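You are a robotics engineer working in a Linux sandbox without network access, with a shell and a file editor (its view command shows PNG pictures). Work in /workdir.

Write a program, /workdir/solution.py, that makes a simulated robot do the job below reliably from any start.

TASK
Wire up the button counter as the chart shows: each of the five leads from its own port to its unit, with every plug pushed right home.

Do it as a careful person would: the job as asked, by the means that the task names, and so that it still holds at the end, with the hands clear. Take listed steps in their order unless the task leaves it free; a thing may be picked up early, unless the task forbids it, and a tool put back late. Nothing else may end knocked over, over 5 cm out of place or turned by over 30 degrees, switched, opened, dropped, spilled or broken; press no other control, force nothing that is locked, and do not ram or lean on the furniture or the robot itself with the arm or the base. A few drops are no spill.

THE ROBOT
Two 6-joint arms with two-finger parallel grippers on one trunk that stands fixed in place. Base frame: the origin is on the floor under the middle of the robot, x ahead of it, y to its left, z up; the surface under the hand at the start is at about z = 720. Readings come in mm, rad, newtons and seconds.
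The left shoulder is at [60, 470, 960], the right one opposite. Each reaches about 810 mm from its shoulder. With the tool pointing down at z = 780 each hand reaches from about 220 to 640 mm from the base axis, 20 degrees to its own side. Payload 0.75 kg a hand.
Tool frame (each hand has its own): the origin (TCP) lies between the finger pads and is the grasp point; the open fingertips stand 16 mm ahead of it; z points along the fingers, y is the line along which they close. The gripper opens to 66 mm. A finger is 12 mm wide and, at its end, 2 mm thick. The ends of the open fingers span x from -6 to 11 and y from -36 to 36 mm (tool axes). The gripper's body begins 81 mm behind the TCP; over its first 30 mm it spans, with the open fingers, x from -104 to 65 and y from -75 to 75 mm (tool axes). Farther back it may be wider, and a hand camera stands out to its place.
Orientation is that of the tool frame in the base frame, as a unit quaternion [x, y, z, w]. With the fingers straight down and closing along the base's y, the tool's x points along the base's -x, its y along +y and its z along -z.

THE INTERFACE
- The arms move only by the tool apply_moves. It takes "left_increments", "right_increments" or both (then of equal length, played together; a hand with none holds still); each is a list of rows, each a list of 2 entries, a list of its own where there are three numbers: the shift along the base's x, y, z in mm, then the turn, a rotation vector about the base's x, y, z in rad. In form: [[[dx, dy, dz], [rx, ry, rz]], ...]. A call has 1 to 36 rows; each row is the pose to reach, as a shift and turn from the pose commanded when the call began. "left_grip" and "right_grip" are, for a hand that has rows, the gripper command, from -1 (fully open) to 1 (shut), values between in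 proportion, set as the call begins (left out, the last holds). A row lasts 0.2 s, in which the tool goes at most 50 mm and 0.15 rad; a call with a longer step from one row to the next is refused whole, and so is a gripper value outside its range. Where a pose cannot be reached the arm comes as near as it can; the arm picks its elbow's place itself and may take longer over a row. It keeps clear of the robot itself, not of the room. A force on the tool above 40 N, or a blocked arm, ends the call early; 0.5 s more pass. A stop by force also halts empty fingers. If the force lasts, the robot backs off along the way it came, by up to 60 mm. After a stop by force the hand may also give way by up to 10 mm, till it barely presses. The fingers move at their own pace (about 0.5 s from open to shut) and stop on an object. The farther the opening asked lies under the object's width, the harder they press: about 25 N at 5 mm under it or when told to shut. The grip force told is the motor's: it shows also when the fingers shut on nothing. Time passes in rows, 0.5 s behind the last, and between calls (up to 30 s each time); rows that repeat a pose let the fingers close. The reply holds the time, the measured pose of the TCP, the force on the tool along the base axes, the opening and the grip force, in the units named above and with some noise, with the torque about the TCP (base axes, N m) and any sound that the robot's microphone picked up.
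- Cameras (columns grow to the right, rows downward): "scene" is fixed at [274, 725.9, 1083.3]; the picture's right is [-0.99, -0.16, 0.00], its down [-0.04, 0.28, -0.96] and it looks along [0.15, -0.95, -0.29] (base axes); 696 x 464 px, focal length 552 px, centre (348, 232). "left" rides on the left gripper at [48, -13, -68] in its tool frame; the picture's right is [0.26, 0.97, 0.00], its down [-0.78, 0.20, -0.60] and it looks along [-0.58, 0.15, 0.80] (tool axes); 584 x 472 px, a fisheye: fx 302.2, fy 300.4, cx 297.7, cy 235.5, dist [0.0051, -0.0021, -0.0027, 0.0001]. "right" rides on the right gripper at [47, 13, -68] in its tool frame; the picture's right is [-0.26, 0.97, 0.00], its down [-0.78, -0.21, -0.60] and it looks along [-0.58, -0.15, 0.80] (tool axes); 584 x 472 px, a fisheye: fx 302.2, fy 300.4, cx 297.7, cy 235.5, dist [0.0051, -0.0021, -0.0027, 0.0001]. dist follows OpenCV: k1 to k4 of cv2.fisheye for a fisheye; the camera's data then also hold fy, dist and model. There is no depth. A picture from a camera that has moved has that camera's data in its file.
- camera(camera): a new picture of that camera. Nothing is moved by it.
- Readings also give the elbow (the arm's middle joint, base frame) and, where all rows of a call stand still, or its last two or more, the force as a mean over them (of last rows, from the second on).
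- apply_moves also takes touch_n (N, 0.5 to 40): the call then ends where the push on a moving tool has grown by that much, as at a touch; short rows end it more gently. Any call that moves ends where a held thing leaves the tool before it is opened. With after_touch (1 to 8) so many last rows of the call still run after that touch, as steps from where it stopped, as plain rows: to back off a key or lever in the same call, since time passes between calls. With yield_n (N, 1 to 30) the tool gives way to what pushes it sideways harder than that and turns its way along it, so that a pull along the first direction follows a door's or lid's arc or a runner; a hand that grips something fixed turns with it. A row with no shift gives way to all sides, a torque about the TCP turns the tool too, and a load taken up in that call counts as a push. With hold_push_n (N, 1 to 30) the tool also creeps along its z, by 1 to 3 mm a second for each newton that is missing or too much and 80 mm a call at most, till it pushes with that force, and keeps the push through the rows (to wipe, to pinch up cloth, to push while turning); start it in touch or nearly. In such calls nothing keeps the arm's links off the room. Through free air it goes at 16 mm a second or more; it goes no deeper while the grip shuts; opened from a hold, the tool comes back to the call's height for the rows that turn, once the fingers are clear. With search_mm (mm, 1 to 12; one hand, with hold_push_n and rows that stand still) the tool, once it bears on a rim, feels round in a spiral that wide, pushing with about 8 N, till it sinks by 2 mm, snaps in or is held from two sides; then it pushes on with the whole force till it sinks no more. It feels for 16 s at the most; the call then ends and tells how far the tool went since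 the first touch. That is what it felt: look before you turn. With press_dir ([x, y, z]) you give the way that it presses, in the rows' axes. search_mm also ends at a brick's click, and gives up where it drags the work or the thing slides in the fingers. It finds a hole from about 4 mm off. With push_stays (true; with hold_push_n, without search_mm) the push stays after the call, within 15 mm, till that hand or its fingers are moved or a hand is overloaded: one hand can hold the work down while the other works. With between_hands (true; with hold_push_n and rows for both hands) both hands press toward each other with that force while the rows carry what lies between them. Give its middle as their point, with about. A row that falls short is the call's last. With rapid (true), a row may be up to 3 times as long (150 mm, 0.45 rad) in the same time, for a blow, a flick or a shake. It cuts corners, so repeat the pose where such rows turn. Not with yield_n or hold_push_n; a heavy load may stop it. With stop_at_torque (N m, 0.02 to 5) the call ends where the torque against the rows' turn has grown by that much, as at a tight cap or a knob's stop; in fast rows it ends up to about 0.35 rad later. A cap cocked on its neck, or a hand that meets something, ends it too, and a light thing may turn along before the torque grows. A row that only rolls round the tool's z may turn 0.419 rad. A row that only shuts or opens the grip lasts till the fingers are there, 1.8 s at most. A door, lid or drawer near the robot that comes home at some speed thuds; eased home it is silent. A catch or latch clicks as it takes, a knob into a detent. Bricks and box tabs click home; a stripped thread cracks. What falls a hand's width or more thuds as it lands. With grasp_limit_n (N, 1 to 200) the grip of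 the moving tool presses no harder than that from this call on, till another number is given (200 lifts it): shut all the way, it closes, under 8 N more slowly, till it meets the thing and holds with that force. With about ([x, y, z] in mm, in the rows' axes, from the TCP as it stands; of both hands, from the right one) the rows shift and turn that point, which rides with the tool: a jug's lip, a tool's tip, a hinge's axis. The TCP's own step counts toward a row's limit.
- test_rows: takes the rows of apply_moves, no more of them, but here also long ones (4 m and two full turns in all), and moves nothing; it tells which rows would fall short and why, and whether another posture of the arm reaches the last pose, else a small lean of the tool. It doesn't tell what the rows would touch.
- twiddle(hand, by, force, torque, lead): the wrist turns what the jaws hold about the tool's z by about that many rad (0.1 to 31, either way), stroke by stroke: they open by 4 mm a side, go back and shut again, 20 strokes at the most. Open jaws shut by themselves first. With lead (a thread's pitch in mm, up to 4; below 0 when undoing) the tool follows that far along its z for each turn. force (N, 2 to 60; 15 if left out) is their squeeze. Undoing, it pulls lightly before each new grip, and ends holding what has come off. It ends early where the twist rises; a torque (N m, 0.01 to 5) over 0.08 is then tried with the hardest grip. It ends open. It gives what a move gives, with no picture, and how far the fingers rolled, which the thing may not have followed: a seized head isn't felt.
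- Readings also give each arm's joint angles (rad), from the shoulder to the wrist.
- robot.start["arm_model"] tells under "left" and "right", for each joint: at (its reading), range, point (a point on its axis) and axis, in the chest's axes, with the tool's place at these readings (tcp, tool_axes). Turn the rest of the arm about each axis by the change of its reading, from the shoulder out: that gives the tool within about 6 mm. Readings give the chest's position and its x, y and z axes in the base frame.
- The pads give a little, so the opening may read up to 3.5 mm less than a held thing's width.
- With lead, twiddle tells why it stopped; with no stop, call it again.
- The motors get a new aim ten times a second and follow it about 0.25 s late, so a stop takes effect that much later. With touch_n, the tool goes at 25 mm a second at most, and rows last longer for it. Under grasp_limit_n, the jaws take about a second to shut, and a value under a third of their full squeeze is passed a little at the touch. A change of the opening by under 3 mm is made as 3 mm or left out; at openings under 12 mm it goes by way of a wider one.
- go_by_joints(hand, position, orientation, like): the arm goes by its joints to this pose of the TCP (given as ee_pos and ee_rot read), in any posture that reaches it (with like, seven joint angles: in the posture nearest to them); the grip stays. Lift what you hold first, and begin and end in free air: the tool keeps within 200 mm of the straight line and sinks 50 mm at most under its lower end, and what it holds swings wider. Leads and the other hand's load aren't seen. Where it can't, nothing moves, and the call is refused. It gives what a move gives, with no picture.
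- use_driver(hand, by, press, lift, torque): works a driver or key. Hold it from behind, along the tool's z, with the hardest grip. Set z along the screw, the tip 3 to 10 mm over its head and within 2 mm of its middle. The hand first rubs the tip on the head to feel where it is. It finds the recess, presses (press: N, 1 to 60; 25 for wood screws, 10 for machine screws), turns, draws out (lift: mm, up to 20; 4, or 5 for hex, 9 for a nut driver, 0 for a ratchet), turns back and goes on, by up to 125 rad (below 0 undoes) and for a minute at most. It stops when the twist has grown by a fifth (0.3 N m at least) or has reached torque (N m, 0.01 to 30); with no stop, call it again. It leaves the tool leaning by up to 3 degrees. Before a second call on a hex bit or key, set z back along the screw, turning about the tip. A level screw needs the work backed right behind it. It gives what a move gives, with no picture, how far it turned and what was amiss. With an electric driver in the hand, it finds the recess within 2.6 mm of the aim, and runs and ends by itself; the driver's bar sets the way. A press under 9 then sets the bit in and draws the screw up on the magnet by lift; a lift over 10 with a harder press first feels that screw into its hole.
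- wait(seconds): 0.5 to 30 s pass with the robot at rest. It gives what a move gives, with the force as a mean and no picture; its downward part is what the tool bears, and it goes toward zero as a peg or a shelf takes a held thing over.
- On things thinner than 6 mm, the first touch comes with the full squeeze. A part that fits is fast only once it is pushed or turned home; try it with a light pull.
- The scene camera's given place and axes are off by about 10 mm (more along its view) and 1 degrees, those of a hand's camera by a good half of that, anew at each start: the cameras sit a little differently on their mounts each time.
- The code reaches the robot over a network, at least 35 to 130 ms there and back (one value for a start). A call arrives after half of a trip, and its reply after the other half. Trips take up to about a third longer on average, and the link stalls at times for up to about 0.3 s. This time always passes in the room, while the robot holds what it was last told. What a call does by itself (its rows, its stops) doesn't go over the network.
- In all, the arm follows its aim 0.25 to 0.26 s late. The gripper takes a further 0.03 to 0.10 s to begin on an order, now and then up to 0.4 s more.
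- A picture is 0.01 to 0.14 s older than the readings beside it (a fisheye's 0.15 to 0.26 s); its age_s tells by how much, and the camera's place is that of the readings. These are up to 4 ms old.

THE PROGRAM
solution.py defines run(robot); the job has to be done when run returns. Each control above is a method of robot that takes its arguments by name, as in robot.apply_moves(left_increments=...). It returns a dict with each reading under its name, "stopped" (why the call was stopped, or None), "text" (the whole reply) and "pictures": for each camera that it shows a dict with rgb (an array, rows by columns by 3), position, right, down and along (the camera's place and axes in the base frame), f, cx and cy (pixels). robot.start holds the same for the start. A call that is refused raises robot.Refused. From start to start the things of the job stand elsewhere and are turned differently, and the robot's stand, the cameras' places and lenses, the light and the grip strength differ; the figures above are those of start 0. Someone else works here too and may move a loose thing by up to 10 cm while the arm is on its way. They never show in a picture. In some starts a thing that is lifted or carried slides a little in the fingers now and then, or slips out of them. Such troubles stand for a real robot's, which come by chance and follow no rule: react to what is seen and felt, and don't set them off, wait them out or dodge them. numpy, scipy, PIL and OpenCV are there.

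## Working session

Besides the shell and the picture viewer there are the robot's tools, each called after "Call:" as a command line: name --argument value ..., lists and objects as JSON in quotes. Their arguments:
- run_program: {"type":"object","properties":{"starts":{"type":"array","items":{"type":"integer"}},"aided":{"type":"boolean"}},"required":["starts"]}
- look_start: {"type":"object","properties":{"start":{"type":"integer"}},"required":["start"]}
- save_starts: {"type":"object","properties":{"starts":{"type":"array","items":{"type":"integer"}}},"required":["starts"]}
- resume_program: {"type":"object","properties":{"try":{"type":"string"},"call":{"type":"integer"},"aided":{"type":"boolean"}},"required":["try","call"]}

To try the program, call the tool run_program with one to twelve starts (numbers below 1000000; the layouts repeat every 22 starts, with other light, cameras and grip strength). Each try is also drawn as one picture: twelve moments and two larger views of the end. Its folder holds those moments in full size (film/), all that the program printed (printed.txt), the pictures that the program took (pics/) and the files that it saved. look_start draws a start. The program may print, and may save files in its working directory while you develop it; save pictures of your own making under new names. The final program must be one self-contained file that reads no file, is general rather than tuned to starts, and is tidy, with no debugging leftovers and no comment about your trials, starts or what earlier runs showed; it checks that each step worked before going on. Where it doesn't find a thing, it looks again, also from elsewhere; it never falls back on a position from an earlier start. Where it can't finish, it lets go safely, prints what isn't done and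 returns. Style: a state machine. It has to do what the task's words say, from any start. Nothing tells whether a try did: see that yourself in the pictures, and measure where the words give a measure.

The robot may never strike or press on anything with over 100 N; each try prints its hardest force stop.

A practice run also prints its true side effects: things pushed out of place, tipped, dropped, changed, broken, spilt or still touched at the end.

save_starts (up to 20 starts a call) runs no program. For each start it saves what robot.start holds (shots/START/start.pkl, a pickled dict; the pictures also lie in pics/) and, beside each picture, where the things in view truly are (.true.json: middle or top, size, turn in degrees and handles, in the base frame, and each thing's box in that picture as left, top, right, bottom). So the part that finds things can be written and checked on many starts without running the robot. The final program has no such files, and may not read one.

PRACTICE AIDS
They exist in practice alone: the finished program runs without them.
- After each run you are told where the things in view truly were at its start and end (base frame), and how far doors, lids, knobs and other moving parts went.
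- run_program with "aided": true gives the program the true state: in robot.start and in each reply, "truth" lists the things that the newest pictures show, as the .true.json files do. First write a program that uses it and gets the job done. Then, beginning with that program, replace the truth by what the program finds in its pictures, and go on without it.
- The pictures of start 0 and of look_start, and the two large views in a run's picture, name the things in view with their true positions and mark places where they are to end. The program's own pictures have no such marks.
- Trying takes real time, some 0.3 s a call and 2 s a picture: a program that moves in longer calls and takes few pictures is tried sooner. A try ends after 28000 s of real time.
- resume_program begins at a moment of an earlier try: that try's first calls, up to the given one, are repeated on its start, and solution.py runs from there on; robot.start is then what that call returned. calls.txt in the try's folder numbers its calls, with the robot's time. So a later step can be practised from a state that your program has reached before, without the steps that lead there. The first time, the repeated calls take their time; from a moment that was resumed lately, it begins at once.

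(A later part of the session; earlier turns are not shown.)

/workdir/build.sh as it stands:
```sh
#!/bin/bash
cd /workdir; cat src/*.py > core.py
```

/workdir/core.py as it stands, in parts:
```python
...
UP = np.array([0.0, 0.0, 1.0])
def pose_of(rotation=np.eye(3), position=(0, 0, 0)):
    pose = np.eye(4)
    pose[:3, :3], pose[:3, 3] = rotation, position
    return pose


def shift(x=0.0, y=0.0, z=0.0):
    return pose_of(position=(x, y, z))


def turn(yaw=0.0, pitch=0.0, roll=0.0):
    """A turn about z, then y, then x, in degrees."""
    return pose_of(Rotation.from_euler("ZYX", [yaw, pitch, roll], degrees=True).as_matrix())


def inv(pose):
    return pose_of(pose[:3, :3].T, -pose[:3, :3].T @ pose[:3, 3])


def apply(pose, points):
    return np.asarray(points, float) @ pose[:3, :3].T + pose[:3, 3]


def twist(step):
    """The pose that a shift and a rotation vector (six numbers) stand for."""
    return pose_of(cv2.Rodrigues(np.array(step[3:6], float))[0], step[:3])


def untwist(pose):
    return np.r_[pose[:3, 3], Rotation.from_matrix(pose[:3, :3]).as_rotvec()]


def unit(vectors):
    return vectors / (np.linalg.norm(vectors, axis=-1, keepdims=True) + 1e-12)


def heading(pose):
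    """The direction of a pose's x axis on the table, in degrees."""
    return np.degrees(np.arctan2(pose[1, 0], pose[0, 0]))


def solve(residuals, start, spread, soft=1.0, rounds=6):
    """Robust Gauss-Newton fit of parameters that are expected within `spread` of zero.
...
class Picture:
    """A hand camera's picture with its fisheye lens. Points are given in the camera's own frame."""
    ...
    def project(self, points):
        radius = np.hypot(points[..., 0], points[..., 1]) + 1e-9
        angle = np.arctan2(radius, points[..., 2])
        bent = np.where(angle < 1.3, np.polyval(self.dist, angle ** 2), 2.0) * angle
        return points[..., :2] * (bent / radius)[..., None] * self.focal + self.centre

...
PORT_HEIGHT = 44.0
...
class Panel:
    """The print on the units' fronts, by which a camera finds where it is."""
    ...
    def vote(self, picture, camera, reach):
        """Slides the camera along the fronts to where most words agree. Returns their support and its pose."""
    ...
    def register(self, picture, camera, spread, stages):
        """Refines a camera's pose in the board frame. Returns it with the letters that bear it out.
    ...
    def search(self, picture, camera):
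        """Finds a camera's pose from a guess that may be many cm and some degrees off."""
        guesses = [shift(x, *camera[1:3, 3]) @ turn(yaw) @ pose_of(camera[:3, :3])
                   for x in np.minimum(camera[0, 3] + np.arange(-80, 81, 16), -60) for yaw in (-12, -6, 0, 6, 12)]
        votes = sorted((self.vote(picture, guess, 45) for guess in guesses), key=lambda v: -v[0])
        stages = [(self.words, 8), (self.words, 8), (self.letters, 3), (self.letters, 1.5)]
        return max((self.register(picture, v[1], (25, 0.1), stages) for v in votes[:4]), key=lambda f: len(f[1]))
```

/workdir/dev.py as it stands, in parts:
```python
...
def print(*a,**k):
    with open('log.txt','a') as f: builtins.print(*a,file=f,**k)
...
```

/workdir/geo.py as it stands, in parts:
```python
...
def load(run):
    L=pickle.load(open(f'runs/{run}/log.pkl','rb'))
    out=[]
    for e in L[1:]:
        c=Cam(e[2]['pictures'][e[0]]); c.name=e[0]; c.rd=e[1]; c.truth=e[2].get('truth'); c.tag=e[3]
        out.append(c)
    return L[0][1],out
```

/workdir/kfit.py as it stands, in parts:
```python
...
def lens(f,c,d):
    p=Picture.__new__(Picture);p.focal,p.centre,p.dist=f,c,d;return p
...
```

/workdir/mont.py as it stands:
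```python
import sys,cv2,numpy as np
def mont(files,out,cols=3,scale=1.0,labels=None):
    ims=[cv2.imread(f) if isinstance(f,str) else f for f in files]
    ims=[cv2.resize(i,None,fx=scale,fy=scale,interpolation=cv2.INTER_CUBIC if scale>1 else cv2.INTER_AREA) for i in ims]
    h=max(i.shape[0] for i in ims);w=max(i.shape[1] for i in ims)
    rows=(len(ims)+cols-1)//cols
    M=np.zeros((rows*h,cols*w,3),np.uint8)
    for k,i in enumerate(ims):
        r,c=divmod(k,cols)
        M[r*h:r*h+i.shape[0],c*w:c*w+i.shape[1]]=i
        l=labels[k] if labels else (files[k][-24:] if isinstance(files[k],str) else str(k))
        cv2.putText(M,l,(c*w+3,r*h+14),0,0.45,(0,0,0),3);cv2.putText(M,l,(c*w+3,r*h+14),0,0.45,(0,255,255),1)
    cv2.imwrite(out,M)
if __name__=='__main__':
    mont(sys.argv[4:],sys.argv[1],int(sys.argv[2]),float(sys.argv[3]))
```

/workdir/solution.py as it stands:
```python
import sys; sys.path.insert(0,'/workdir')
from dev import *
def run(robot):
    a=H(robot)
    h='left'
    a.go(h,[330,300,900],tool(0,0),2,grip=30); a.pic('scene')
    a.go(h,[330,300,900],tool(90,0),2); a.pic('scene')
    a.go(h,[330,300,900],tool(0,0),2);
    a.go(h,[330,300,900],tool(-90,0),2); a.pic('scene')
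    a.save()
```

```bash
cd /workdir; p=runs/005_start3/pics; python3 mont.py tmp/m.png 3 1.0 $p/004_right.png $p/007_right.png $p/010_right.png $p/013_right.png $p/018_right.png $p/022_right.png; cat runs/005_start3/solution.py; cat runs/005_start3/log.txt runs/005_start3/printed.txt 2>/dev/null | head -40
```

```text
import sys; sys.path.insert(0,'/workdir')
from dev import *
def run(robot):
    a=H(robot)
    T=[t for t in robot.start['truth'] if t['name']=='yellow plug'] if isinstance(robot.start['truth'],list) else robot.start['truth']
    print(T)
    c=np.array([499,-114,726.]);hd=89
    R=tool(hd,25)
    h='right'
    g=c-R@np.array([0,0,11.])
    a.go(h,g+[0,0,100],R,2,grip=66); a.pic(h)
    a.go(h,g+[0,0,40],R,2,grip=36); a.pic(h)
    a.go(h,g+[0,0,15],R,2); a.pic(h)
    a.rel(h,[0,0,-25],n=10,touch_n=4); a.show(h,'touch'); a.pic(h)
    a.rel(h,[0,0,0],grip=0,hold=2); a.show(h,'shut'); a.pic(h); a.pic('scene')
    a.rel(h,[0,0,60]); a.show(h,'lift'); r=a.pic(h); print([t for t in r['truth'] if t['name']=='yellow plug'])
    a.go(h,[480,-160,800],tool(0,25),2); r=a.pic(h); print([t for t in r['truth'] if t['name']=='yellow plug']); a.show(h)
    a.go(h,[490,-160,775],tool(0,25),2); r=a.pic(h); print([t for t in r['truth'] if t['name']=='yellow plug']); a.show(h); a.pic('scene')
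    a.go('left',[440,0,830],tool(-60,40),2); a.pic('left')
    a.save()
[{'name': 'yellow plug', 'centre': [499.0, -114.0, 726.0], 'size': [13.0, 12.0, 56.0], 'yaw': -1.0, 'tilt': 90, 'foot_top_z': [720.0, 732.0]}, {'name': 'yellow plug', 'centre': [495.0, -466.0, 726.0], 'size': [13.0, 12.0, 56.0], 'yaw': 179.0, 'tilt': 90, 'foot_top_z': [720.0, 732.0]}]
right go [ 499. -119.  836.] err [ 1.6 -2.4 -0.1] [ 0.1 -0.   0.1] None [-5.5, -4.1, 0.1]
right go [ 499. -119.  776.] err [-1.7 -0.1 -3.4] [-0.   0.   0.1] None [3.4, 1.1, 0.5]
right go [ 499. -119.  751.] err [-0.6  0.  -0.7] [-0.2  0.   0.1] None [-1.6, -1.5, 1.0]
touch right [ 497.4 -119.3  738.5] [ 88.9 -24.6   0.3] stopped in row 7 (right hand): the force on the tool changed by as much as was asked; the commanded pose now lies on the row's line, as far along as the tool got F [-2.9, -0.9, 2.1] w 36.0 0.1 ["stopped in row 7 (right hand): the force on the tool changed by as much as was asked; the commanded pose now lies on the row's line, as far along as the tool got"]
shut right [ 498.6 -118.8  738.5] [ 88.9 -24.7  -0.1] None F [-0.1, 1.2, 0.3] w 12.0 28.3 []
lift right [ 496.8 -119.4  788.6] [ 88.7 -24.2   0.9] None F [2.2, 0.4, -3.4] w 12.0 28.2 []
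[{'name': 'yellow plug', 'centre': [497.0, -114.0, 776.0], 'size': [13.0, 12.0, 56.0], 'yaw': -1.0, 'tilt': 90, 'foot_top_z': [770.0, 782.0]}, {'name': 'yellow plug', 'centre': [495.0, -461.0, 726.0], 'size': [13.0, 12.0, 56.0], 'yaw': 180.0, 'tilt': 90, 'foot_top_z': [720.0, 732.0]}]
right go [ 480 -160  800] err [0.9 7.8 4.9] [ 0.4 -0.8  0.4] None [1.1, 1.6, 0.6]
[{'name': 'yellow plug', 'centre': [482.0, -147.0, 793.0], 'size': [13.0, 12.0, 56.0], 'yaw': -88.0, 'tilt': 92, 'foot_top_z': [786.0, 800.0]}, {'name': 'yellow plug', 'centre': [470.0, -415.0, 726.0], 'size': [13.0, 12.0, 56.0], 'yaw': -152.0, 'tilt': 90, 'foot_top_z': [720.0, 732.0]}]
 right [ 480.9 -152.2  804.9] [  0.3 -25.8   0.4] None F [1.1, 1.6, 0.6] w 12.0 27.4 []
right go [ 490 -160  775] err [-0.4 -0.9 -2. ] [ 0.   0.3 -0.2] None [-4.2, -3.3, 1.0]
[{'name': 'yellow plug', 'centre': [491.0, -156.0, 761.0], 'size': [13.0, 12.0, 56.0], 'yaw': -89.0, 'tilt': 90, 'foot_top_z': [755.0, 768.0]}, {'name': 'yellow plug', 'centre': [470.0, -414.0, 726.0], 'size': [13.0, 12.0, 56.0], 'yaw': -152.0, 'tilt': 90, 'foot_top_z': [720.0, 732.0]}]
 right [ 489.6 -160.9  773. ] [ -0.2 -24.7   0.1] None F [-4.2, -3.3, 1.0] w 12.0 27.7 []
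left go [440   0 830] err [0.6 0.6 0.3] [-0.2  0.1 -0.2] None [-0.5, 0.1, 0.6]
```

View /workdir/tmp/m.png

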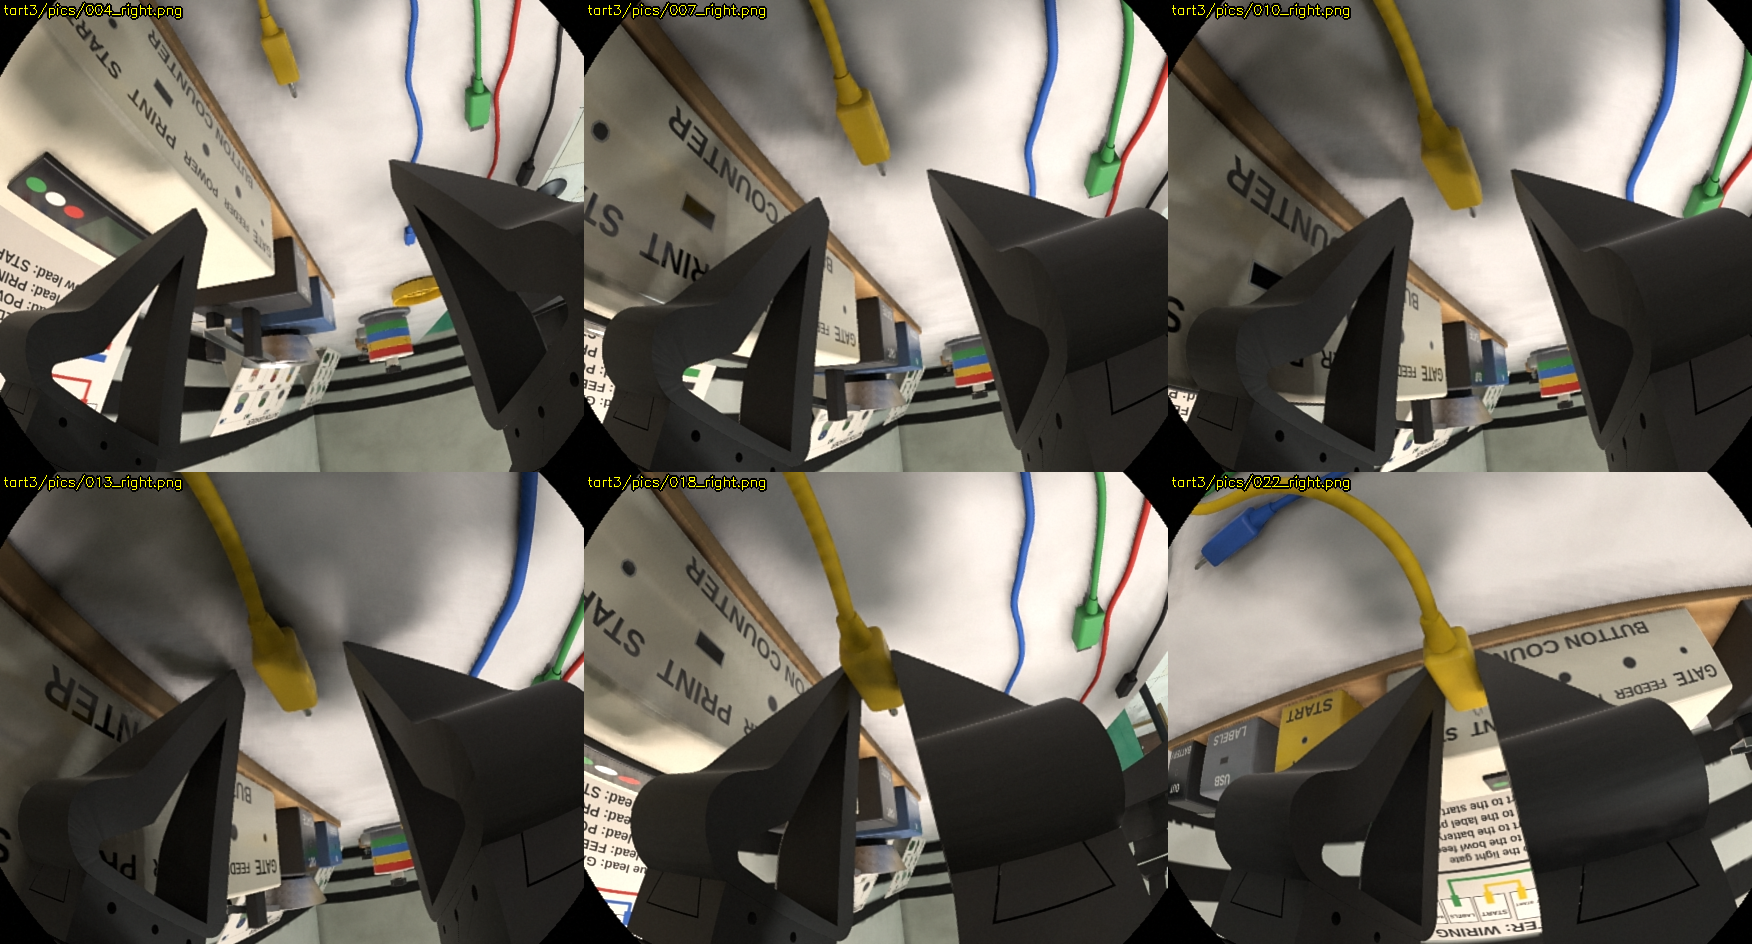

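```bash
cd /workdir; cat runs/007_start1/solution.py; python3 - <<'E'
import json,glob,numpy as np
for s in range(22):
    T={}
    for f in glob.glob(f'shots/{s}/pics/*.true.json'):
        for t in json.load(open(f))['things']:
            T[(t['name'],tuple(t.get('centre',[0]))) ]=t
    o=''
    for c in ['blue','red','black','green','yellow']:
        P=sorted([t for k,t in T.items() if k[0]==c+' plug'],key=lambda t:-t['centre'][1])
        o+=c[:3]+' '+' '.join('%d,%d,%d%s'%(t['centre'][0],t['centre'][1],(t['yaw']+270)%360-180,'^' if t['centre'][2]>727 else '') for t in P)+' | '
    print(s,o)
print(set(k[0] for k in T))
E
python3 mont.py tmp/m.png 6 0.5 $(for s in 0 1 2 3 4 5 6 7 8 9 10 11 12 13 14 15 16 17 18 19 20 21 22 23; do echo shots/$s/pics/*left.png; done)
```

```text
import sys; sys.path.insert(0,'/workdir')
from dev import *
def run(robot):
    a=H(robot)
    rng=np.random.default_rng(int(robot.start['left_ee_pos'][1]*10)%1000)
    a.go('left',[380,300,950],tool(0,15))
    for h,sg,ys in [('right',-1,[-400,-300,-200,-100,-30]),('left',1,[300,220,140,60,0])]:
        a.go(h,[330,sg*220,830],tool(0,-20),hold=2)
        for w in [66,40,20,0]:
            a.rel(h,[0,0,0],grip=w,hold=2); a.pic(h,'finger')
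        a.rel(h,[0,0,30],grip=66)
        for y in ys:
            a.go(h,[rng.uniform(400,440),y,rng.uniform(780,840)],tool(rng.uniform(-15,15),rng.uniform(20,32)),1,hold=2); a.pic(h,'board')
        y=ys[1]
        for d in [(0,0,0),(0,0,-15),(0,0,0),(0,15,0),(0,0,0),(15,0,0),(0,0,0)]:
            a.go(h,np.array([430,y,800])+d,tool(0,25),1,hold=2); a.pic(h,'small')
        for y,yaw in ([(-100,75),(-250,90),(-250,45),(-200,-45),(-250,-80),(-300,-90)] if sg<0 else [(200,-80),(250,-90),(200,-45),(150,45),(150,80),(200,90)]):
            a.go(h,[430,y,810],tool(yaw,22),1,hold=2); a.pic(h,'side')
        a.go(h,[380,sg*350,950],tool(0,15))
    a.save()
0 blu 369,107,142 509,-228,-99^ | red 401,214,88 318,-327,-96^ | bla 293,79,95 343,-526,-85 | gre 456,8,74 449,-476,-84 | yel 513,-111,86 490,-462,-94 | 
1 blu 507,194,84 417,-164,-92 | red 466,332,87 453,-209,-99 | bla 411,195,80 306,-404,-100 | gre 370,31,96 383,-455,-90 | yel 455,-49,100 499,-398,-83 | 
2 blu 481,210,93 447,-159,-99^ | red 386,280,95 463,-261,-72 | bla 283,47,98 364,-555,-82 | gre 445,117,86 426,-368,-95 | yel 509,-74,91 518,-426,-89 | 
3 blu 422,142,90 424,-230,-90 | red 323,271,95 367,-276,-85 | bla 292,55,93 323,-551,-87 | gre 375,-49,97 435,-532,-83 | yel 499,-114,89 495,-466,-91 | 
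4 blu 424,256,90 446,-115,-86 | red 391,244,95 425,-295,-70 | bla 289,107,102 413,-488,-78 | gre 411,85,110^ 447,-394,-85 | yel 517,-74,90 517,-426,-90 | 
5 blu 417,354,86 394,-17,-94 | red 283,249,94 320,-297,-86 | bla 344,273,92 366,-334,-88 | gre 433,87,81 399,-399,-94 | yel 438,-71,92 440,-423,-89 | 
6 blu 476,66,82 453,-304,-90 | red 409,75,92 432,-472,-88 | bla 378,163,85 322,-442,-95 | gre 386,-50,85 347,-535,-95 | yel 488,-164,90 489,-516,-90 | 
7 blu 451,251,89 443,-121,-92 | red 416,251,93 408,-295,-93 | bla 398,73,95 444,-530,-86 | gre 507,56,83 423,-422,-104 | yel 475,-56,104 516,-405,-84 | 
8 blu 395,253,96 436,-117,-84 | red 300,283,91 325,-259,-98 | bla 317,168,64^ 296,-425,-91 | gre 463,88,65 372,-386,-95 | yel 504,-100,88 491,-451,-92 | 
9 blu 432,348,82 379,-20,-98 | red 295,239,89 285,-309,-91 | bla 367,191,85 317,-415,-95 | gre 458,200,80 377,-281,-100 | yel 465,75,83 425,-275,-97 | 
10 blu 412,190,85 377,-181,-95 | red 235,302,98 276,-242,-99 | bla 274,120,99 341,-480,-83 | gre 357,158,83 291,-323,-91 | yel 442,-31,78 371,-375,-102 | 
11 blu 488,280,81 430,-88,-99 | red 421,248,84 344,-291,-87 | bla 297,230,93 329,-377,-87 | gre 369,121,91 409,-362,-88 | yel 504,-21,85 475,-372,-95 | 
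12 blu 460,235,90 459,-137,-91 | red 332,188,79 404,-340,-95 | bla 384,197,85 329,-408,-95 | gre 512,41,79 418,-437,-101 | yel 504,-41,88 503,-393,-90 | 
13 blu 455,252,89 447,-120,-91 | red 281,234,96 339,-311,-84 | bla 404,29,84 368,-577,-93 | gre 411,-59,95 475,-542,-82 | yel 475,-6,94 501,-357,-86 | 
14 blu 374,197,105 385,-168,-104 | red 324,237,94 372,-308,-74 | bla 361,116,88 366,-488,-83 | gre 243,31,122 291,-438,-95 | yel 464,-58,79 397,-403,-101 | 
15 blu 440,160,89 447,-212,-87 | red 472,231,86 409,-311,-106 | bla 383,98,85 332,-508,-95 | gre 415,-52,93 456,-537,-85 | yel 484,-61,91 490,-413,-89 | 
16 blu 461,201,89 456,-171,-91 | red 326,241,102 427,-296,-72 | bla 298,135,92 315,-473,-88 | gre 504,7,80 416,-472,-100 | yel 421,-45,100 418,-395,-85 | 
17 blu 380,210,90 380,-162,-90 | red 319,195,87 291,-353,-93 | bla 223,227,93 255,-379,-87 | gre 366,6,91 372,-481,-89 | yel 462,91,84 423,-259,-96 | 
18 blu 507,191,90 509,-181,-90 | red 302,261,96 356,-285,-86 | bla 362,90,90 367,-518,-90 | gre 467,87,99 433,-394,-96 | yel 408,59,103 494,-282,-72 | 
19 blu 459,222,81 379,-141,-106 | red 348,181,85 272,-356,-101 | bla 274,121,98 358,-479,-82 | gre 449,76,83 372,-404,-99 | yel 409,17,97 427,-334,-92 | 
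20 blu 489,258,86 433,-108,-111 | red 398,272,94 405,-274,-98 | bla 305,149,93 340,-457,-87 | gre 510,109,80 422,-370,-102 | yel 454,57,91 470,-294,-87 | 
21 blu 462,261,88 448,-110,-92 | red 291,248,94 328,-299,-86 | bla 406,103,91 322,-494,-97 | gre 379,179,98 401,-304,-98 | yel 467,-39,83 426,-389,-95 | 
{'green lead', 'yellow plug', 'blue lead', 'yellow lead', 'blue plug', 'green plug', 'black plug', 'red lead', 'black lead', 'red plug', 'new sieve'}
```

View /workdir/tmp/m.png

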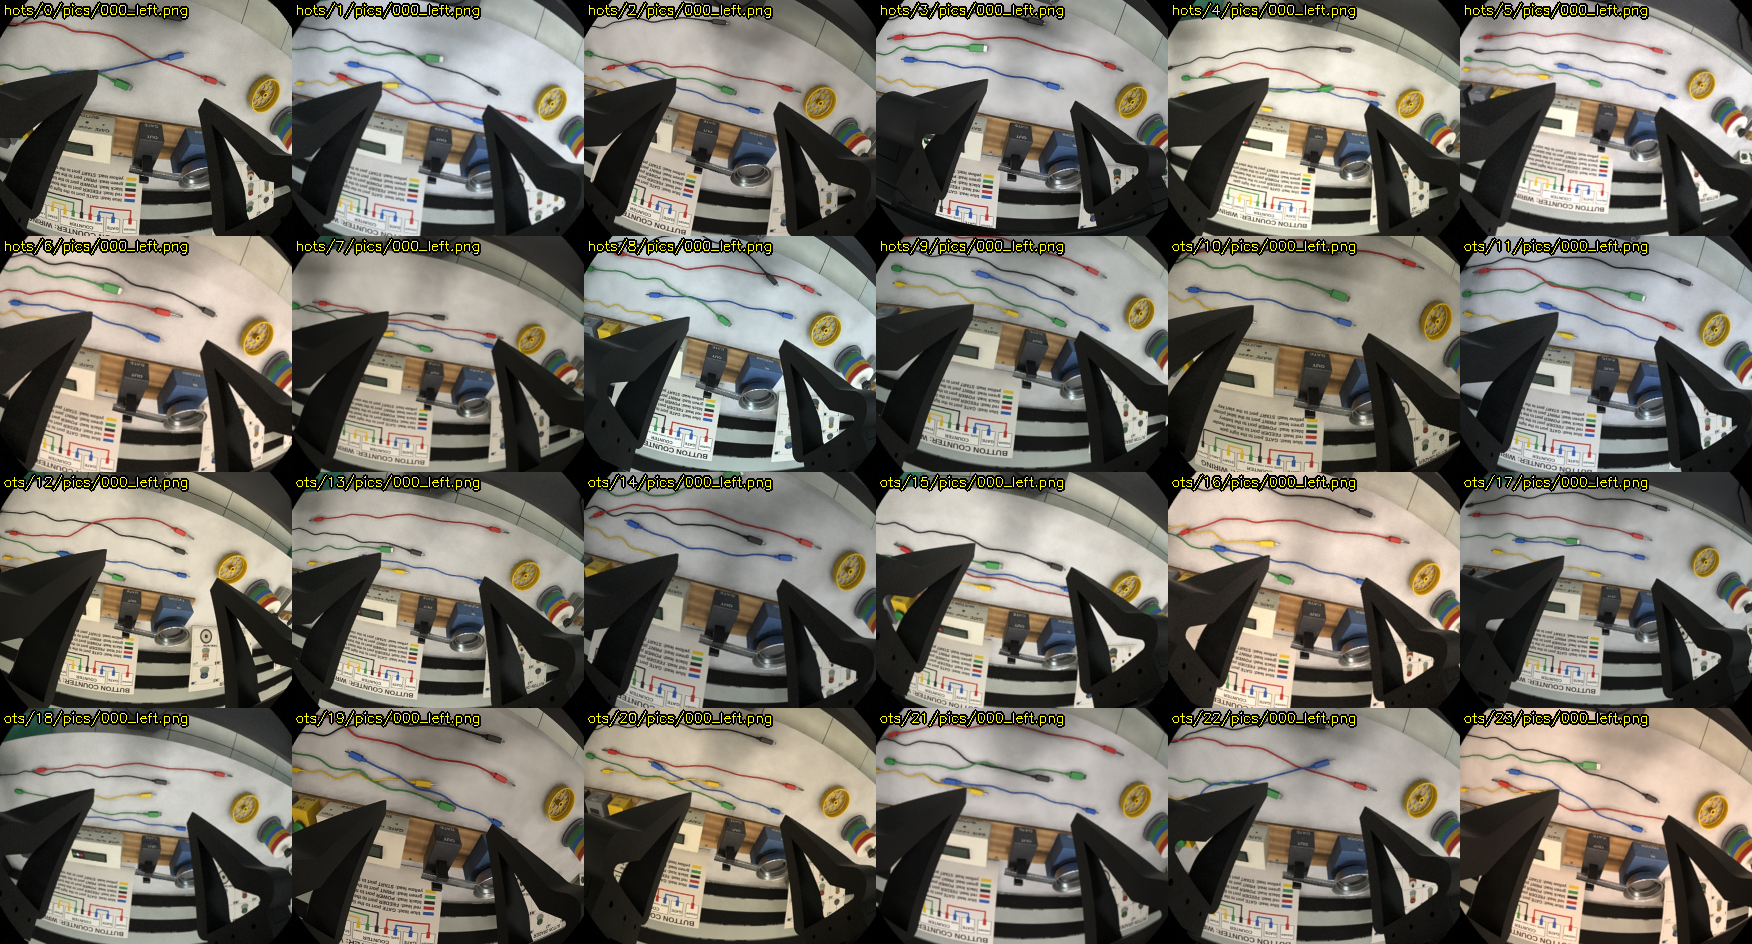

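```bash
cd /workdir; cat > src/c_arm.py <<'E'


# ---------------------------------------------------------------- the arms

def hand_pose(x, y, z, yaw=0.0, lean=0.0):
    """The tool's pose with the fingers pointing down, and `lean` degrees forward along the heading `yaw`."""
    return shift(x, y, z) @ turn(yaw, 180 - lean)


class Linkage:
    """The six joints of one arm, in the base frame."""

    JOINTS = [0, 1, 3, 4, 5, 6]
    SCALE = np.array([1, 1, 1, 200, 200, 200.0])

    def __init__(self, start, side):
        model = {name: np.array(value, float) for name, value in start["arm_model"][side].items()}
        chest = pose_of(Rotation.from_matrix(np.transpose(start["chest axes"])).as_matrix(), start["chest position"])
        self.at, self.range = model["at"][self.JOINTS], model["range"][self.JOINTS]
        self.points = apply(chest, model["point"][self.JOINTS])
        self.axes = unit(model["axis"][self.JOINTS] @ chest[:3, :3].T)
        self.tool = chest @ pose_of(Rotation.from_matrix(model["tool_axes"].T).as_matrix(), model["tcp"])
        self.wrist = apply(inv(self.tool), self.points[4])
        self.screws = np.zeros((6, 4, 4))
        self.screws[:, :3, :3] = np.cross(np.eye(3), self.axes[:, None])
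        self.screws[:, :3, 3] = np.cross(self.points, self.axes)

    def forward(self, angles):
        """The tool's pose, with the joints' axes and a point on each; also for many postures at once."""
        change = (angles - self.at)[..., None, None]
        links = np.eye(4) + np.sin(change) * self.screws + (1 - np.cos(change)) * (self.screws @ self.screws)
        for i in range(1, 6):
            links[..., i, :, :] = links[..., i - 1, :, :] @ links[..., i, :, :]
        axes = (links[..., :3, :3] @ self.axes[..., None])[..., 0]
        points = (links[..., :3, :3] @ self.points[..., None])[..., 0] + links[..., :3, 3]
        return links[..., 5, :, :] @ self.tool, axes, points

    def loads(self, angles):
        """The lever, in m, with which the hand's weight bears on each joint."""
        tool, axes, points = self.forward(angles)
        hand = tool[..., None, :3, 3] - 110 * tool[..., None, :3, 2]
        return (np.cross(hand - points, -UP) * axes).sum(-1) / 1000

    def bearing(self, tool):
        """The direction from the shoulder to the wrist, and the tool's heading against it, in rad."""
        x, y, _ = apply(tool, self.wrist) - self.points[1]
        side = complex(tool[0, 1], tool[1, 1])
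        return np.arctan2(y, x), np.angle(side / complex(-y, x))

    def inverse(self, tool, angles=None):
        """The posture that comes nearest to a pose, and by how many mm it misses."""
        if angles is None:
            angles = np.array([0, 0.5, 1.1, 0, 1.3, 0])
            swing, roll = np.subtract(self.bearing(tool), self.bearing(self.tool))
            angles[[0, 5]] = self.at[[0, 5]] + [swing, roll] * np.sign(self.axes[[0, 5], 2])
        for _ in range(25):
            pose, axes, points = self.forward(angles)
            miss = self.SCALE * np.r_[tool[:3, 3] - pose[:3, 3], cv2.Rodrigues(tool[:3, :3] @ pose[:3, :3].T)[0][:, 0]]
            if miss @ miss < 1e-3:
                break
            jac = np.c_[np.cross(axes, pose[:3, 3] - points), axes] * self.SCALE
            step = np.linalg.solve(jac @ jac.T + 50 * np.eye(6), jac @ miss)
            angles = np.clip(angles + step * min(1, 0.4 / np.abs(step).max()), *self.range.T)
        return angles, np.linalg.norm(miss)


class Arm:
    """One arm with its hand and camera. Poses are true ones, in the board frame."""

    PLAY = np.array([5.5, 12.0, 8.5, 3.5, 2.5, 6.0]) / 1000
    # How large its errors may be: the joints' offsets and sag, and the camera's seat on the hand.
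    ERRORS = np.r_[np.full(6, 0.035), 0.001, 0.03, 0.03, 0.05, 0.05, 0.05, 5, 5, 8, np.full(3, 0.01)]

    def __init__(self, rig, side):
        start = rig.robot.start
        self.rig, self.side, self.sign = rig, side, 1 if side == "left" else -1
        self.linkage = Linkage(start, side)
        self.errors, self.lag = np.zeros(len(self.ERRORS)), np.zeros(6)
        self.lens = Picture(start["pictures"][side])
        self.mount = inv(self.linkage.tool) @ self.lens.read_pose
        self.sightings = []
        self._read(start)

    def _read(self, reply):
        self.reply = reply
        self.width, self.squeeze = reply[self.side + "_grip_width"], reply[self.side + "_grasp_force"]
        self.force = np.array(reply[self.side + "_force"], float)
        tool = pose_of(Rotation.from_quat(reply[self.side + "_ee_rot"]).as_matrix(), reply[self.side + "_ee_pos"])
        self.angles = self.linkage.inverse(tool, np.array(reply[self.side + "_joint angles"])[Linkage.JOINTS])[0]

    def _bend(self, angles, errors):
        return errors[:6] + errors[6:12] * self.linkage.loads(angles)

    def camera_in_base(self, angles, errors):
        return self.linkage.forward(angles + self._bend(angles, errors))[0] @ self.mount @ twist(errors[12:])

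    @property
    def seat(self):
        """The camera's pose in the tool frame."""
        return self.mount @ twist(self.errors[12:])

    @property
    def pose(self):
        return inv(self.rig.board) @ self.linkage.forward(self.angles + self._bend(self.angles, self.errors))[0]

    def posture(self, pose, near=None):
        """The joints' readings at a pose, and by how many mm they miss it."""
        angles, miss = self.linkage.inverse(self.rig.board @ pose, near)
        return angles - self._bend(angles, self.errors), miss

    def strain(self, pose):
        """0 for a pose within easy reach, 1 at the limit of what is safely reached, more beyond."""
        wrist = apply(self.rig.board @ pose, self.linkage.wrist) - self.linkage.points[1]
        stretch = (np.linalg.norm(wrist) - 540) / 48
        if stretch > 1.3:
            return stretch
        angles, miss = self.posture(pose)
        spare = np.minimum(angles - self.linkage.range[:, 0], self.linkage.range[:, 1] - angles)
        return max(0, miss, stretch, (0.4 - spare[[0, 1, 3, 4, 5]].min()) / 0.3, (0.55 - angles[4]) / 0.3,
                   (abs(angles[3]) - 1.3) / 0.6)

    def _run(self, aims, opening=None, **options):
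        """Commands a row for each of these joint aims."""
        before, first = self.angles, self.linkage.forward(self.angles + self.lag)[0]
        rows = [[(pose[:3, 3] - first[:3, 3]).tolist(), untwist(pose @ inv(first))[3:].tolist()]
                for pose in self.linkage.forward(np.array(aims))[0]]
        if opening is not None:
            options[self.side + "_grip"] = 1 - opening / 33
        self._read(self.rig.robot.apply_moves(**{self.side + "_increments": rows}, **options))
        if self.reply["stopped"] or "hold_push_n" in options:
            self.lag = np.clip(self.lag + self.angles - before, -self.PLAY, self.PLAY) / 2
        else:
            self.lag = np.clip(aims[-1] - self.angles, -1.2 * self.PLAY, 1.2 * self.PLAY)
        return not self.reply["stopped"]

    def _line(self, start, end, pace):
        """Poses along a straight line, `pace` mm apart, turning the way that the wrist's range allows."""
        swing, roll = np.subtract(*(self.linkage.bearing(self.rig.board @ pose) for pose in (end, start)))
        tilt = untwist(inv(start) @ turn(-np.degrees(swing + roll)) @ end)[3:]
        way = end[:3, 3] - start[:3, 3]
        count = int(max(np.linalg.norm(way) / pace, np.hypot(swing + roll, np.linalg.norm(tilt)) / 0.11)) + 1
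        return [pose_of((turn(np.degrees(swing + roll) * t) @ start @ twist([0, 0, 0, *tilt * t]))[:3, :3],
                        start[:3, 3] + way * t) for t in np.arange(1, count + 1) / count]

    def move(self, *poses, pace=32.0, **options):
        """Goes through the poses, aiming beyond them by the joints' friction. False if it was stopped."""
        path = [self.pose]
        for pose in poses:
            path += self._line(path[-1], pose, pace)
        angles, lag, aims = self.angles, self.lag, [self.angles + self.lag]
        for pose in path[1:]:
            following = self.posture(pose, angles + self._bend(angles, self.errors))[0]
            way = np.sign(following - angles) * (np.abs(following - angles) > 0.1 * self.PLAY)
            lag = np.where(way != 0, way * np.maximum(way * lag, 0.85 * self.PLAY), lag)
            angles = following
            step = untwist(inv(self.linkage.forward(aims[-1])[0]) @ self.linkage.forward(angles + lag)[0])
            parts = int(max(np.linalg.norm(step[:3]) / 45, np.linalg.norm(step[3:]) / 0.135)) + 1
            aims += list(np.linspace(aims[-1], angles + lag, parts + 1)[1:])
        aims = aims[1:] + aims[-1:]
        return all(self._run(aims[i:i + 36], **options) for i in range(0, len(aims), 36))

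    def settle(self, pose, within=1.0):
        """Takes up what is left of the way to a pose."""
        for _ in range(4):
            miss = untwist(inv(pose) @ self.pose)
            if np.linalg.norm(miss * [1, 1, 1, 60, 60, 60]) < within:
                return True
            if not self.move(pose):
                break
        return False

    def stay(self, rows=1, **options):
        """Rows that stand still: for the fingers, or for a push."""
        return self._run([self.angles + self.lag] * rows, **options)

    def look(self):
        """A picture, with the camera's pose as the calibration tells it."""
        picture = Picture(self.rig.robot.camera(camera=self.side)["pictures"][self.side])
        picture.angles = self.linkage.inverse(picture.read_pose @ inv(self.mount), self.angles)[0]
        picture.arm, picture.width = self, self.width
        return picture

    def camera(self, picture):
        return inv(self.rig.board) @ self.camera_in_base(picture.angles, self.errors)


class Rig:
    """Both arms and the board, with the errors of their readings learnt from sightings of the print."""

    USUAL_BOARD = shift(520, -70, 720 + PORT_HEIGHT)
    BOARD_SPREAD = [100, 100, 5, 0.2]

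    def __init__(self, robot):
        self.robot, self.panel = robot, Panel()
        self.board_offset = np.zeros(4)
        self.arms = [Arm(self, "right"), Arm(self, "left")]

    def _board(self, offset):
        return self.USUAL_BOARD @ twist([*offset[:3], 0, 0, offset[3]])

    @property
    def board(self):
        return self._board(self.board_offset)

    def calibrate(self):
        """Fits the board's place and the arms' errors to all sightings."""
        batches = []
        for arm, part in zip(self.arms, np.split(np.arange(4, 4 + 2 * len(Arm.ERRORS)), 2)):
            if arm.sightings:
                angles, points, pixels = zip(*arm.sightings)
                index = np.repeat(np.arange(len(points)), [len(p) for p in points])
                batches.append((arm, part, np.array(angles), index, np.vstack(points), np.vstack(pixels)))

        def residuals(x):
            rows = []
            for arm, part, angles, index, points, pixels in batches:
                cameras = arm.camera_in_base(angles, x[part])[index]
                rays = np.einsum("nij,ni->nj", cameras[:, :3, :3], apply(self._board(x), points) - cameras[:, :3, 3])
                rows.append(arm.lens.project(rays) - pixels)
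            return np.vstack(rows)

        x = np.concatenate([self.board_offset] + [arm.errors for arm in self.arms])
        spread = np.concatenate([self.BOARD_SPREAD] + [Arm.ERRORS for _ in self.arms])
        for soft in (30, 2):
            x, self.covariance, self.misfit = solve(residuals, x, spread, soft, rounds=2)
        self.board_offset = x[:4]
        self.arms[0].errors, self.arms[1].errors = np.split(x[4:], 2)

    def sight(self, picture):
        """Finds the print in a picture and learns from it. Returns how many letters were found."""
        arm, panel = picture.arm, self.panel
        camera, known = arm.camera(picture), len(arm.sightings)
        if known == 0:
            found = max((panel.search(picture, shift(0, y) @ camera) for y in (0, -65, 65)), key=lambda f: len(f[1]))
        elif known < 5:
            stages = [(panel.words, 8), (panel.words, 6), (panel.letters, 3), (panel.letters, 1.5)]
            found = panel.register(picture, panel.vote(picture, camera, 35)[1], (15, 0.08), stages)
        else:
            found = panel.register(picture, camera, (2, 0.01), [(panel.letters, 3), (panel.letters, 1.5)])
        _, points, pixels = found
        if len(points) >= (14 if known < 5 else 6):
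            arm.sightings.append((picture.angles, points, pixels))
            self.calibrate()
        return len(points)
E
cat > devrun.py <<'E'
"""logging proxy for experiments"""
import pickle, numpy as np, builtins, time, traceback
np.set_printoptions(precision=2,suppress=True,linewidth=220)
def log(*a,**k):
    with open('log.txt','a') as f: builtins.print(*a,file=f,**k)
class Proxy:
    def __init__(s,r): s.r=r; s.start=r.start; s.Refused=r.Refused; s.n=0; s.truth={}; s.LOG=[('start',{},r.start)]; s.last=r.start; s.note(r.start)
    def note(s,rep):
        if rep.get('truth'): s.truth=rep['truth']
    def __getattr__(s,name):
        f=getattr(s.r,name)
        def call(**k):
            s.n+=1; rep=f(**k); s.note(rep); s.LOG.append((name,k,rep))
            if name!='camera': s.last=rep
            return rep
        return call
    def extra(s): return [x for x in s.last['text'].split('\n') if not x.startswith(('left','right','chest','time'))]
    def save(s): pickle.dump(s.LOG,open('log.pkl','wb'))
class Replay:
    """feeds a saved log back to the program"""
    class Refused(Exception): pass
    def __init__(s,run): s.L=pickle.load(open(f'/workdir/runs/{run}/log.pkl','rb')); s.start=s.L[0][2]; s.n=0
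    def __getattr__(s,name):
        def call(**k):
            s.n+=1; assert s.L[s.n][0]==name,(s.n,name,s.L[s.n][0]); return s.L[s.n][2]
        return call
E
./build.sh; cat > tmp/t.py <<'E'
import sys; sys.path.insert(0,'/workdir')
from core import *
import pickle,time
np.set_printoptions(precision=3,suppress=True,linewidth=200)
class R: pass
for run in ['007_start1','007_start14']:
    L=pickle.load(open(f'/workdir/runs/{run}/log.pkl','rb'))
    r=R(); r.start=L[0][1]; rig=Rig(r); A={a.side:a for a in rig.arms}
    print(r.start['left_ee_rot'],r.start['left_joint angles'],A['left'].angles,A['left'].linkage.wrist)
    s=''
    for e in L[1:]:
        if e[3]=='finger' or e[3]=='small': continue
        a=A[e[0]]; a._read(e[1]); r.camera=lambda camera: e[2]; p=a.look()
        c0=a.camera(p);t=time.time(); n=rig.sight(p); d=untwist(inv(c0)@a.camera(p))
        print(e[0],e[3],n,'%.1f'%(time.time()-t),d[:3].round(1),np.degrees(d[3:]).round(1),np.median(rig.misfit).round(2),np.abs(p.angles-np.array(e[1][e[0]+'_joint angles'])[Linkage.JOINTS]).max().round(4),np.sqrt(np.diag(rig.covariance))[4:].reshape(2,-1)[int(e[0]=='left'),12:15].round(1))
    print(rig.board[:3,3],heading(rig.board))
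    for a in rig.arms: print(np.degrees(a.errors[:12]).round(1),a.errors[12:15],np.degrees(a.errors[15:]))
t=time.time()
for y in range(-500,200,100): print(y,[round(A['right'].strain(hand_pose(-10,y,10,yaw,25)),2) for yaw in (-150,-90,0,90,150)])
print((time.time()-t)/35)
E
python3 tmp/t.py
```

```text
[0.003, 1.0, 0.01, -0.007] [0.974, 0.611, 0.0, 0.883, 0.002, 1.672, 0.967] [0.974 0.61  0.883 0.001 1.673 0.967] [  -0.045    0.035 -199.757]
right board 18 2.6 [ 19.5 -17.3 -33.6] [ 0.8  2.5 -4.3] 0.11 0.0056 [5.  4.7 7.8]
right board 38 0.2 [ 1.4 -1.1 -0.7] [ 0.2 -0.  -0.1] 0.1 0.0018 [4.7 4.3 6.1]
right board 16 0.1 [0.5 1.3 0.2] [ 0.1 -0.  -0. ] 0.11 0.0019 [4.7 3.7 4.4]
right board 45 0.1 [-0.2 -0.7  0.4] [ 0.1 -0.  -0.2] 0.13 0.0012 [3.9 3.5 2.2]
right board 37 0.1 [ 0.2  0.5 -0.8] [ 0.2  0.1 -0.1] 0.16 0.0022 [3.3 3.3 1.7]
right side 18 0.1 [ 0.4 -0.4 -0.1] [-0.   0.1  0.1] 0.18 0.0066 [0.9 1.8 1.2]
right side 8 0.1 [-0.3  0.3  0.2] [0.  0.1 0.1] 0.2 0.0062 [0.8 1.8 1.2]
right side 38 0.1 [-0.1  0.6  0. ] [0.2 0.  0.1] 0.22 0.0027 [0.7 1.6 1. ]
right side 26 0.1 [-0.1 -0.4 -0.3] [-0.1 -0.  -0. ] 0.23 0.0031 [0.7 1.4 0.9]
right side 7 0.1 [ 0.1  0.  -0. ] [ 0. -0. -0.] 0.24 0.0039 [0.7 1.3 0.9]
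right side 7 0.1 [-0.  -0.3 -0.1] [-0.  0.  0.] 0.24 0.0042 [0.7 1.3 0.9]
left board 8 1.2 [0. 0. 0.] [-0. -0. -0.] 0.24 0.0018 [5. 5. 8.]
left board 8 1.7 [0. 0. 0.] [0. 0. 0.] 0.24 0.0027 [5. 5. 8.]
left board 14 2.4 [ 8.4 -7.4  4.6] [ 1.7  0.4 -1.2] 0.24 0.0018 [4.6 4.8 7.1]
left board 10 0.1 [0. 0. 0.] [0. 0. 0.] 0.24 0.0012 [4.6 4.8 7.1]
left board 20 0.1 [ 1.1  1.8 -3.8] [ 1.1 -0.2  0.6] 0.23 0.0026 [3.5 4.4 6. ]
left side 12 0.0 [0. 0. 0.] [ 0.  0. -0.] 0.23 0.0054 [3.5 4.4 6. ]
left side 8 0.0 [0. 0. 0.] [0. 0. 0.] 0.23 0.0056 [3.5 4.4 6. ]
left side 10 0.1 [0. 0. 0.] [0. 0. 0.] 0.23 0.0028 [3.5 4.4 6. ]
left side 14 0.1 [-2.4 -1.  -0.2] [0.2 0.3 0.3] 0.24 0.0015 [1.7 3.5 2.4]
left side 0 0.0 [0. 0. 0.] [-0.  0. -0.] 0.24 0.004 [1.7 3.5 2.4]
left side 6 0.0 [0. 0. 0.] [-0.  0.  0.] 0.24 0.0055 [1.7 3.5 2.4]
[ 544.21  -104.717  762.456] -0.6785612424912392
[-0.1  0.1  0.4 -1.3  0.8 -2.8  0.   0.3 -0.1  0.1  0.2 -0. ] [ -3.66   -2.057 -10.369] [-0.366 -0.001 -0.233]
[-1.   0.1 -0.5  3.5 -0.2 -2.4  0.   0.2  0.   0.3  0.4  0. ] [ 5.339 -4.844  5.297] [-0.257 -0.197  0.023]
[0.003, 1.0, 0.009, -0.008] [0.958, 0.539, 0.0, 1.096, 0.002, 1.529, 0.953] [0.958 0.541 1.094 0.003 1.531 0.951] [  -0.042    0.033 -199.753]
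right board 16 2.3 [24.5 14.  24.5] [ 0.3  0.3 -0.1] 0.12 0.0033 [5.  4.7 7.5]
right board 18 0.1 [-1.1  0.8  0.3] [ 0.3 -1.  -0.7] 0.13 0.0024 [4.3 4.5 5. ]
right board 32 0.1 [ 0.9 -0.3  1. ] [-0.1 -0.1 -0.1] 0.14 0.0033 [3.7 3.4 3.4]
right board 35 0.1 [-0.1  0.7 -0.1] [-0.1  0.1  0.1] 0.13 0.0023 [2.1 2.7 2. ]
right board 24 0.1 [-0.9 -0.9  0.3] [-0.3 -0.1 -0. ] 0.24 0.0019 [1.4 2.  1.6]
right side 30 0.1 [-0.8 -1.8 -3.5] [-0.4  0.4 -0. ] 0.33 0.0038 [0.6 1.8 1.3]
right side 13 0.1 [ 0.3 -0.4 -0.4] [0.1 0.2 0.1] 0.39 0.0025 [0.6 1.8 1.3]
right side 33 0.1 [0.1 0.1 0. ] [ 0. -0.  0.] 0.33 0.0066 [0.6 1.5 1. ]
right side 19 0.1 [-0.2  0.   0.3] [ 0.   0.1 -0. ] 0.37 0.002 [0.5 1.3 0.9]
right side 4 0.0 [0. 0. 0.] [ 0. -0. -0.] 0.37 0.0034 [0.5 1.3 0.9]
right side 5 0.0 [0. 0. 0.] [ 0. -0.  0.] 0.37 0.0032 [0.5 1.3 0.9]
left board 9 1.1 [0. 0. 0.] [0. 0. 0.] 0.37 0.0032 [5. 5. 8.]
left board 12 1.5 [0. 0. 0.] [0. 0. 0.] 0.37 0.0018 [5. 5. 8.]
left board 1 1.7 [0. 0. 0.] [0. 0. 0.] 0.37 0.0017 [5. 5. 8.]
left board 17 2.7 [13.6 -5.1  2.2] [ 1.4  2.9 -4.4] 0.34 0.0021 [4.5 4.8 7.4]
left board 27 0.1 [ 2.   1.1 -1.9] [0.7 0.1 0.3] 0.31 0.0048 [2.  4.6 2.5]
left side 14 0.1 [ 0.5 -2.  -1. ] [-0.4 -0.4 -0.2] 0.33 0.002 [0.9 3.4 1.7]
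left side 8 0.0 [0. 0. 0.] [ 0.  0. -0.] 0.33 0.0031 [0.9 3.4 1.7]
left side 13 0.0 [0. 0. 0.] [0. 0. 0.] 0.33 0.0023 [0.9 3.4 1.7]
left side 15 0.1 [-2.9  0.6 -0.6] [ 0.1 -0.1 -0.1] 0.35 0.0057 [0.7 1.9 1.2]
left side 3 0.0 [0. 0. 0.] [-0. -0.  0.] 0.35 0.0107 [0.7 1.9 1.2]
left side 0 0.0 [0. 0. 0.] [ 0. -0.  0.] 0.35 0.0095 [0.7 1.9 1.2]
[494.98  -97.764 766.486] 0.12450650649096515
[-0.5  0.4 -1.1  1.8  1.3 -2.4  0.  -0.4  1.4  0.8 -1.5 -0. ] [-2.76   1.04  -0.699] [-0.815  0.016 -0.196]
[-1.5 -0.6  0.2  4.  -0.2  0.5  0.  -0.4  3.4 -1.5  2.4  0. ] [ 4.046 -1.271  3.672] [-0.025 -0.377 -0.389]
-500 [np.float64(0.0), np.float64(0.0), np.float64(1.03), np.float64(0.0), np.float64(0.93)]
-400 [np.float64(0.39), np.float64(0.03), np.float64(1.41), np.float64(0.01), np.float64(0.42)]
-300 [np.float64(0.92), np.float64(0.01), np.float64(1.29), np.float64(0.0), np.float64(0.0)]
-200 [np.float64(1.41), np.float64(0.0), np.float64(0.81), np.float64(0.0), np.float64(0.02)]
-100 [np.float64(10.27), np.float64(0.48), np.float64(0.21), np.float64(0.02), np.float64(0.41)]
0 [np.float64(2.25), np.float64(1.74), np.float64(0.01), np.float64(0.0), np.float64(1.3)]
100 [np.float64(3.66), np.float64(3.33), np.float64(0.92), np.float64(0.8), np.float64(2.46)]
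0.0005094187600272042
```

```bash
cd /workdir; cat > exp.py <<'E'
from core import *
from devrun import *
PORTS={'blue':(194.8,80),'red':(344,40),'black':(0,-374.2),'green':(-40,-267.6),'yellow':(-80,-167.8)}
LEN={'blue':(56,14),'yellow':(56,14),'red':(72,30),'black':(52,10),'green':(51,9)}
TOUR={'right':[(-110,-40,60,0,42),(-100,-110,30,55,28),(-100,-200,50,-10,28),(-90,-120,30,-65,22),(-80,-20,10,10,30)],
      'left':[(-110,130,60,-15,42),(-100,150,30,-55,28),(-100,270,40,0,28),(-90,200,30,65,22),(-80,130,10,-10,30)]}
def show(p): return np.r_[p[:3,3],Rotation.from_matrix(p[:3,:3]).as_euler('ZYX',degrees=True)].round(1)
def park(a): a.move(hand_pose(-220,70+a.sign*400,170,0,5),pace=44)
def tour(rig):
    park(rig.arms[1])
    for a in rig.arms:
        for p in TOUR[a.side]:
            T=hand_pose(*p); a.move(T,pace=44); e=untwist(inv(T)@a.pose)
            pic=a.look(); c0=a.camera(pic); n=rig.sight(pic); d=untwist(inv(c0)@a.camera(pic))
            log(a.side,p,'strain %.2f'%a.strain(T),'err',e[:3].round(1),n,d[:3].round(1),np.degrees(d[3:]).round(1))
        park(a)
    b=rig.board[:3,3]; O=np.array([495+50*round((b[0]-495)/50),50*round(b[1]/50),764]); log('board',b,heading(rig.board),O)
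    return O
def plugs(truth,O,c):
    out=[]
    for t in truth:
        if t['name']==c+' plug':
            L,pin=LEN[c]; out.append(shift(*(np.array(t['centre'])-O))@turn(t['yaw']+90,t['tilt']-90)@shift(L/2-pin))
    return out
def grip(lean,roll=0,back=17,deep=11): return shift(-back)@turn(0,0,roll)@turn(0,180-lean)@shift(0,0,-deep)
E
cat > solution.py <<'E'
import sys; sys.path.insert(0,'/workdir')
from exp import *
def run(robot):
    r=Proxy(robot)
    try: go(r)
    except Exception: log(traceback.format_exc())
    r.save()
def go(r):
    rig=Rig(r); O=tour(rig); a=rig.arms[0]
    for c,k in [('yellow',1),('yellow',0),('green',1),('black',1),('red',1)]:
        guess={'yellow':(-50,-350) if k else (-50,-30),'green':(-100,-400),'black':(-200,-450),'red':(-150,-200)}[c]
        a.move(hand_pose(guess[0]-80,guess[1],200,0,5),pace=44,opening=66); a.look()
        ps=plugs(r.truth,O,c); ps=[p for p in ps if p[2,3]<-25]
        P=min(ps,key=lambda p:np.linalg.norm(p[:2,3]-guess)); log('==',c,k,show(P))
        P=shift(P[0,3],P[1,3],-38)@turn(heading(P)); G=grip(22); T=P@G; log('strain',a.strain(T))
        a.move(shift(z=50)@T,opening=40); a.settle(shift(z=45)@T); rig.sight(a.look())
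        a.move(shift(z=15)@T,opening=28); a.settle(shift(z=12)@T); log('above',show(inv(a.pose)@shift(z=12)@T)); a.look()
        a.move(shift(z=-6)@T,pace=4,touch_n=4); log('touch',show(inv(T)@a.pose),(a.pose[:3,3]-T[:3,3]),a.force,r.extra())
        a.stay(2,opening=0); log('shut',a.width,a.squeeze,(a.pose[:3,3]-T[:3,3])); a.look()
        port=shift(0,PORTS[c][k],0); pin=LEN[c][1]
        a.move(shift(-10,0,80)@T,port@shift(-pin-50,0,35)@G,port@shift(-pin-30,0,0)@G); a.settle(port@shift(-pin-25,0,0)@G)
        pic=a.look(); n=rig.sight(pic)
        P=min(plugs(r.truth,O,c),key=lambda p:np.linalg.norm(p[:3,3]-a.pose[:3,3])); log('held',n,show(inv(port)@P),show(inv(port)@a.pose@inv(G)),a.width)
        G=inv(P)@a.pose
        a.move(port@shift(-pin-12)@G); a.move(port@shift(-pin-6)@G);a.settle(port@shift(-pin-5)@G); a.look()
        P=min(plugs(r.truth,O,c),key=lambda p:np.linalg.norm(p[:3,3]-a.pose[:3,3])); log('before',show(inv(port)@P),show(inv(port)@a.pose@inv(G)),a.force)
        t=r.last['time']
        a.stay(2,hold_push_n=25,search_mm=4,press_dir=list(rig.board[:3,0])); log(r.n,'push',r.last['time']-t,show(inv(port)@a.pose@inv(G)),a.force,r.extra()); a.look()
        P=min(plugs(r.truth,O,c),key=lambda p:np.linalg.norm(p[:3,3]-a.pose[:3,3])); log('after',show(inv(port)@P))
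        a.stay(2,opening=26); log('open',show(inv(port)@a.pose@inv(G)),a.force); a.look()
        T=a.pose; a.move(shift(-10,0,40)@T); a.look()
        P=min(plugs(r.truth,O,c),key=lambda p:np.linalg.norm(p[:3,3]-port[:3,3])); log('end',show(inv(port)@P))
        a.move(shift(-60,0,90)@T)
E
```

```text
(no output)
```

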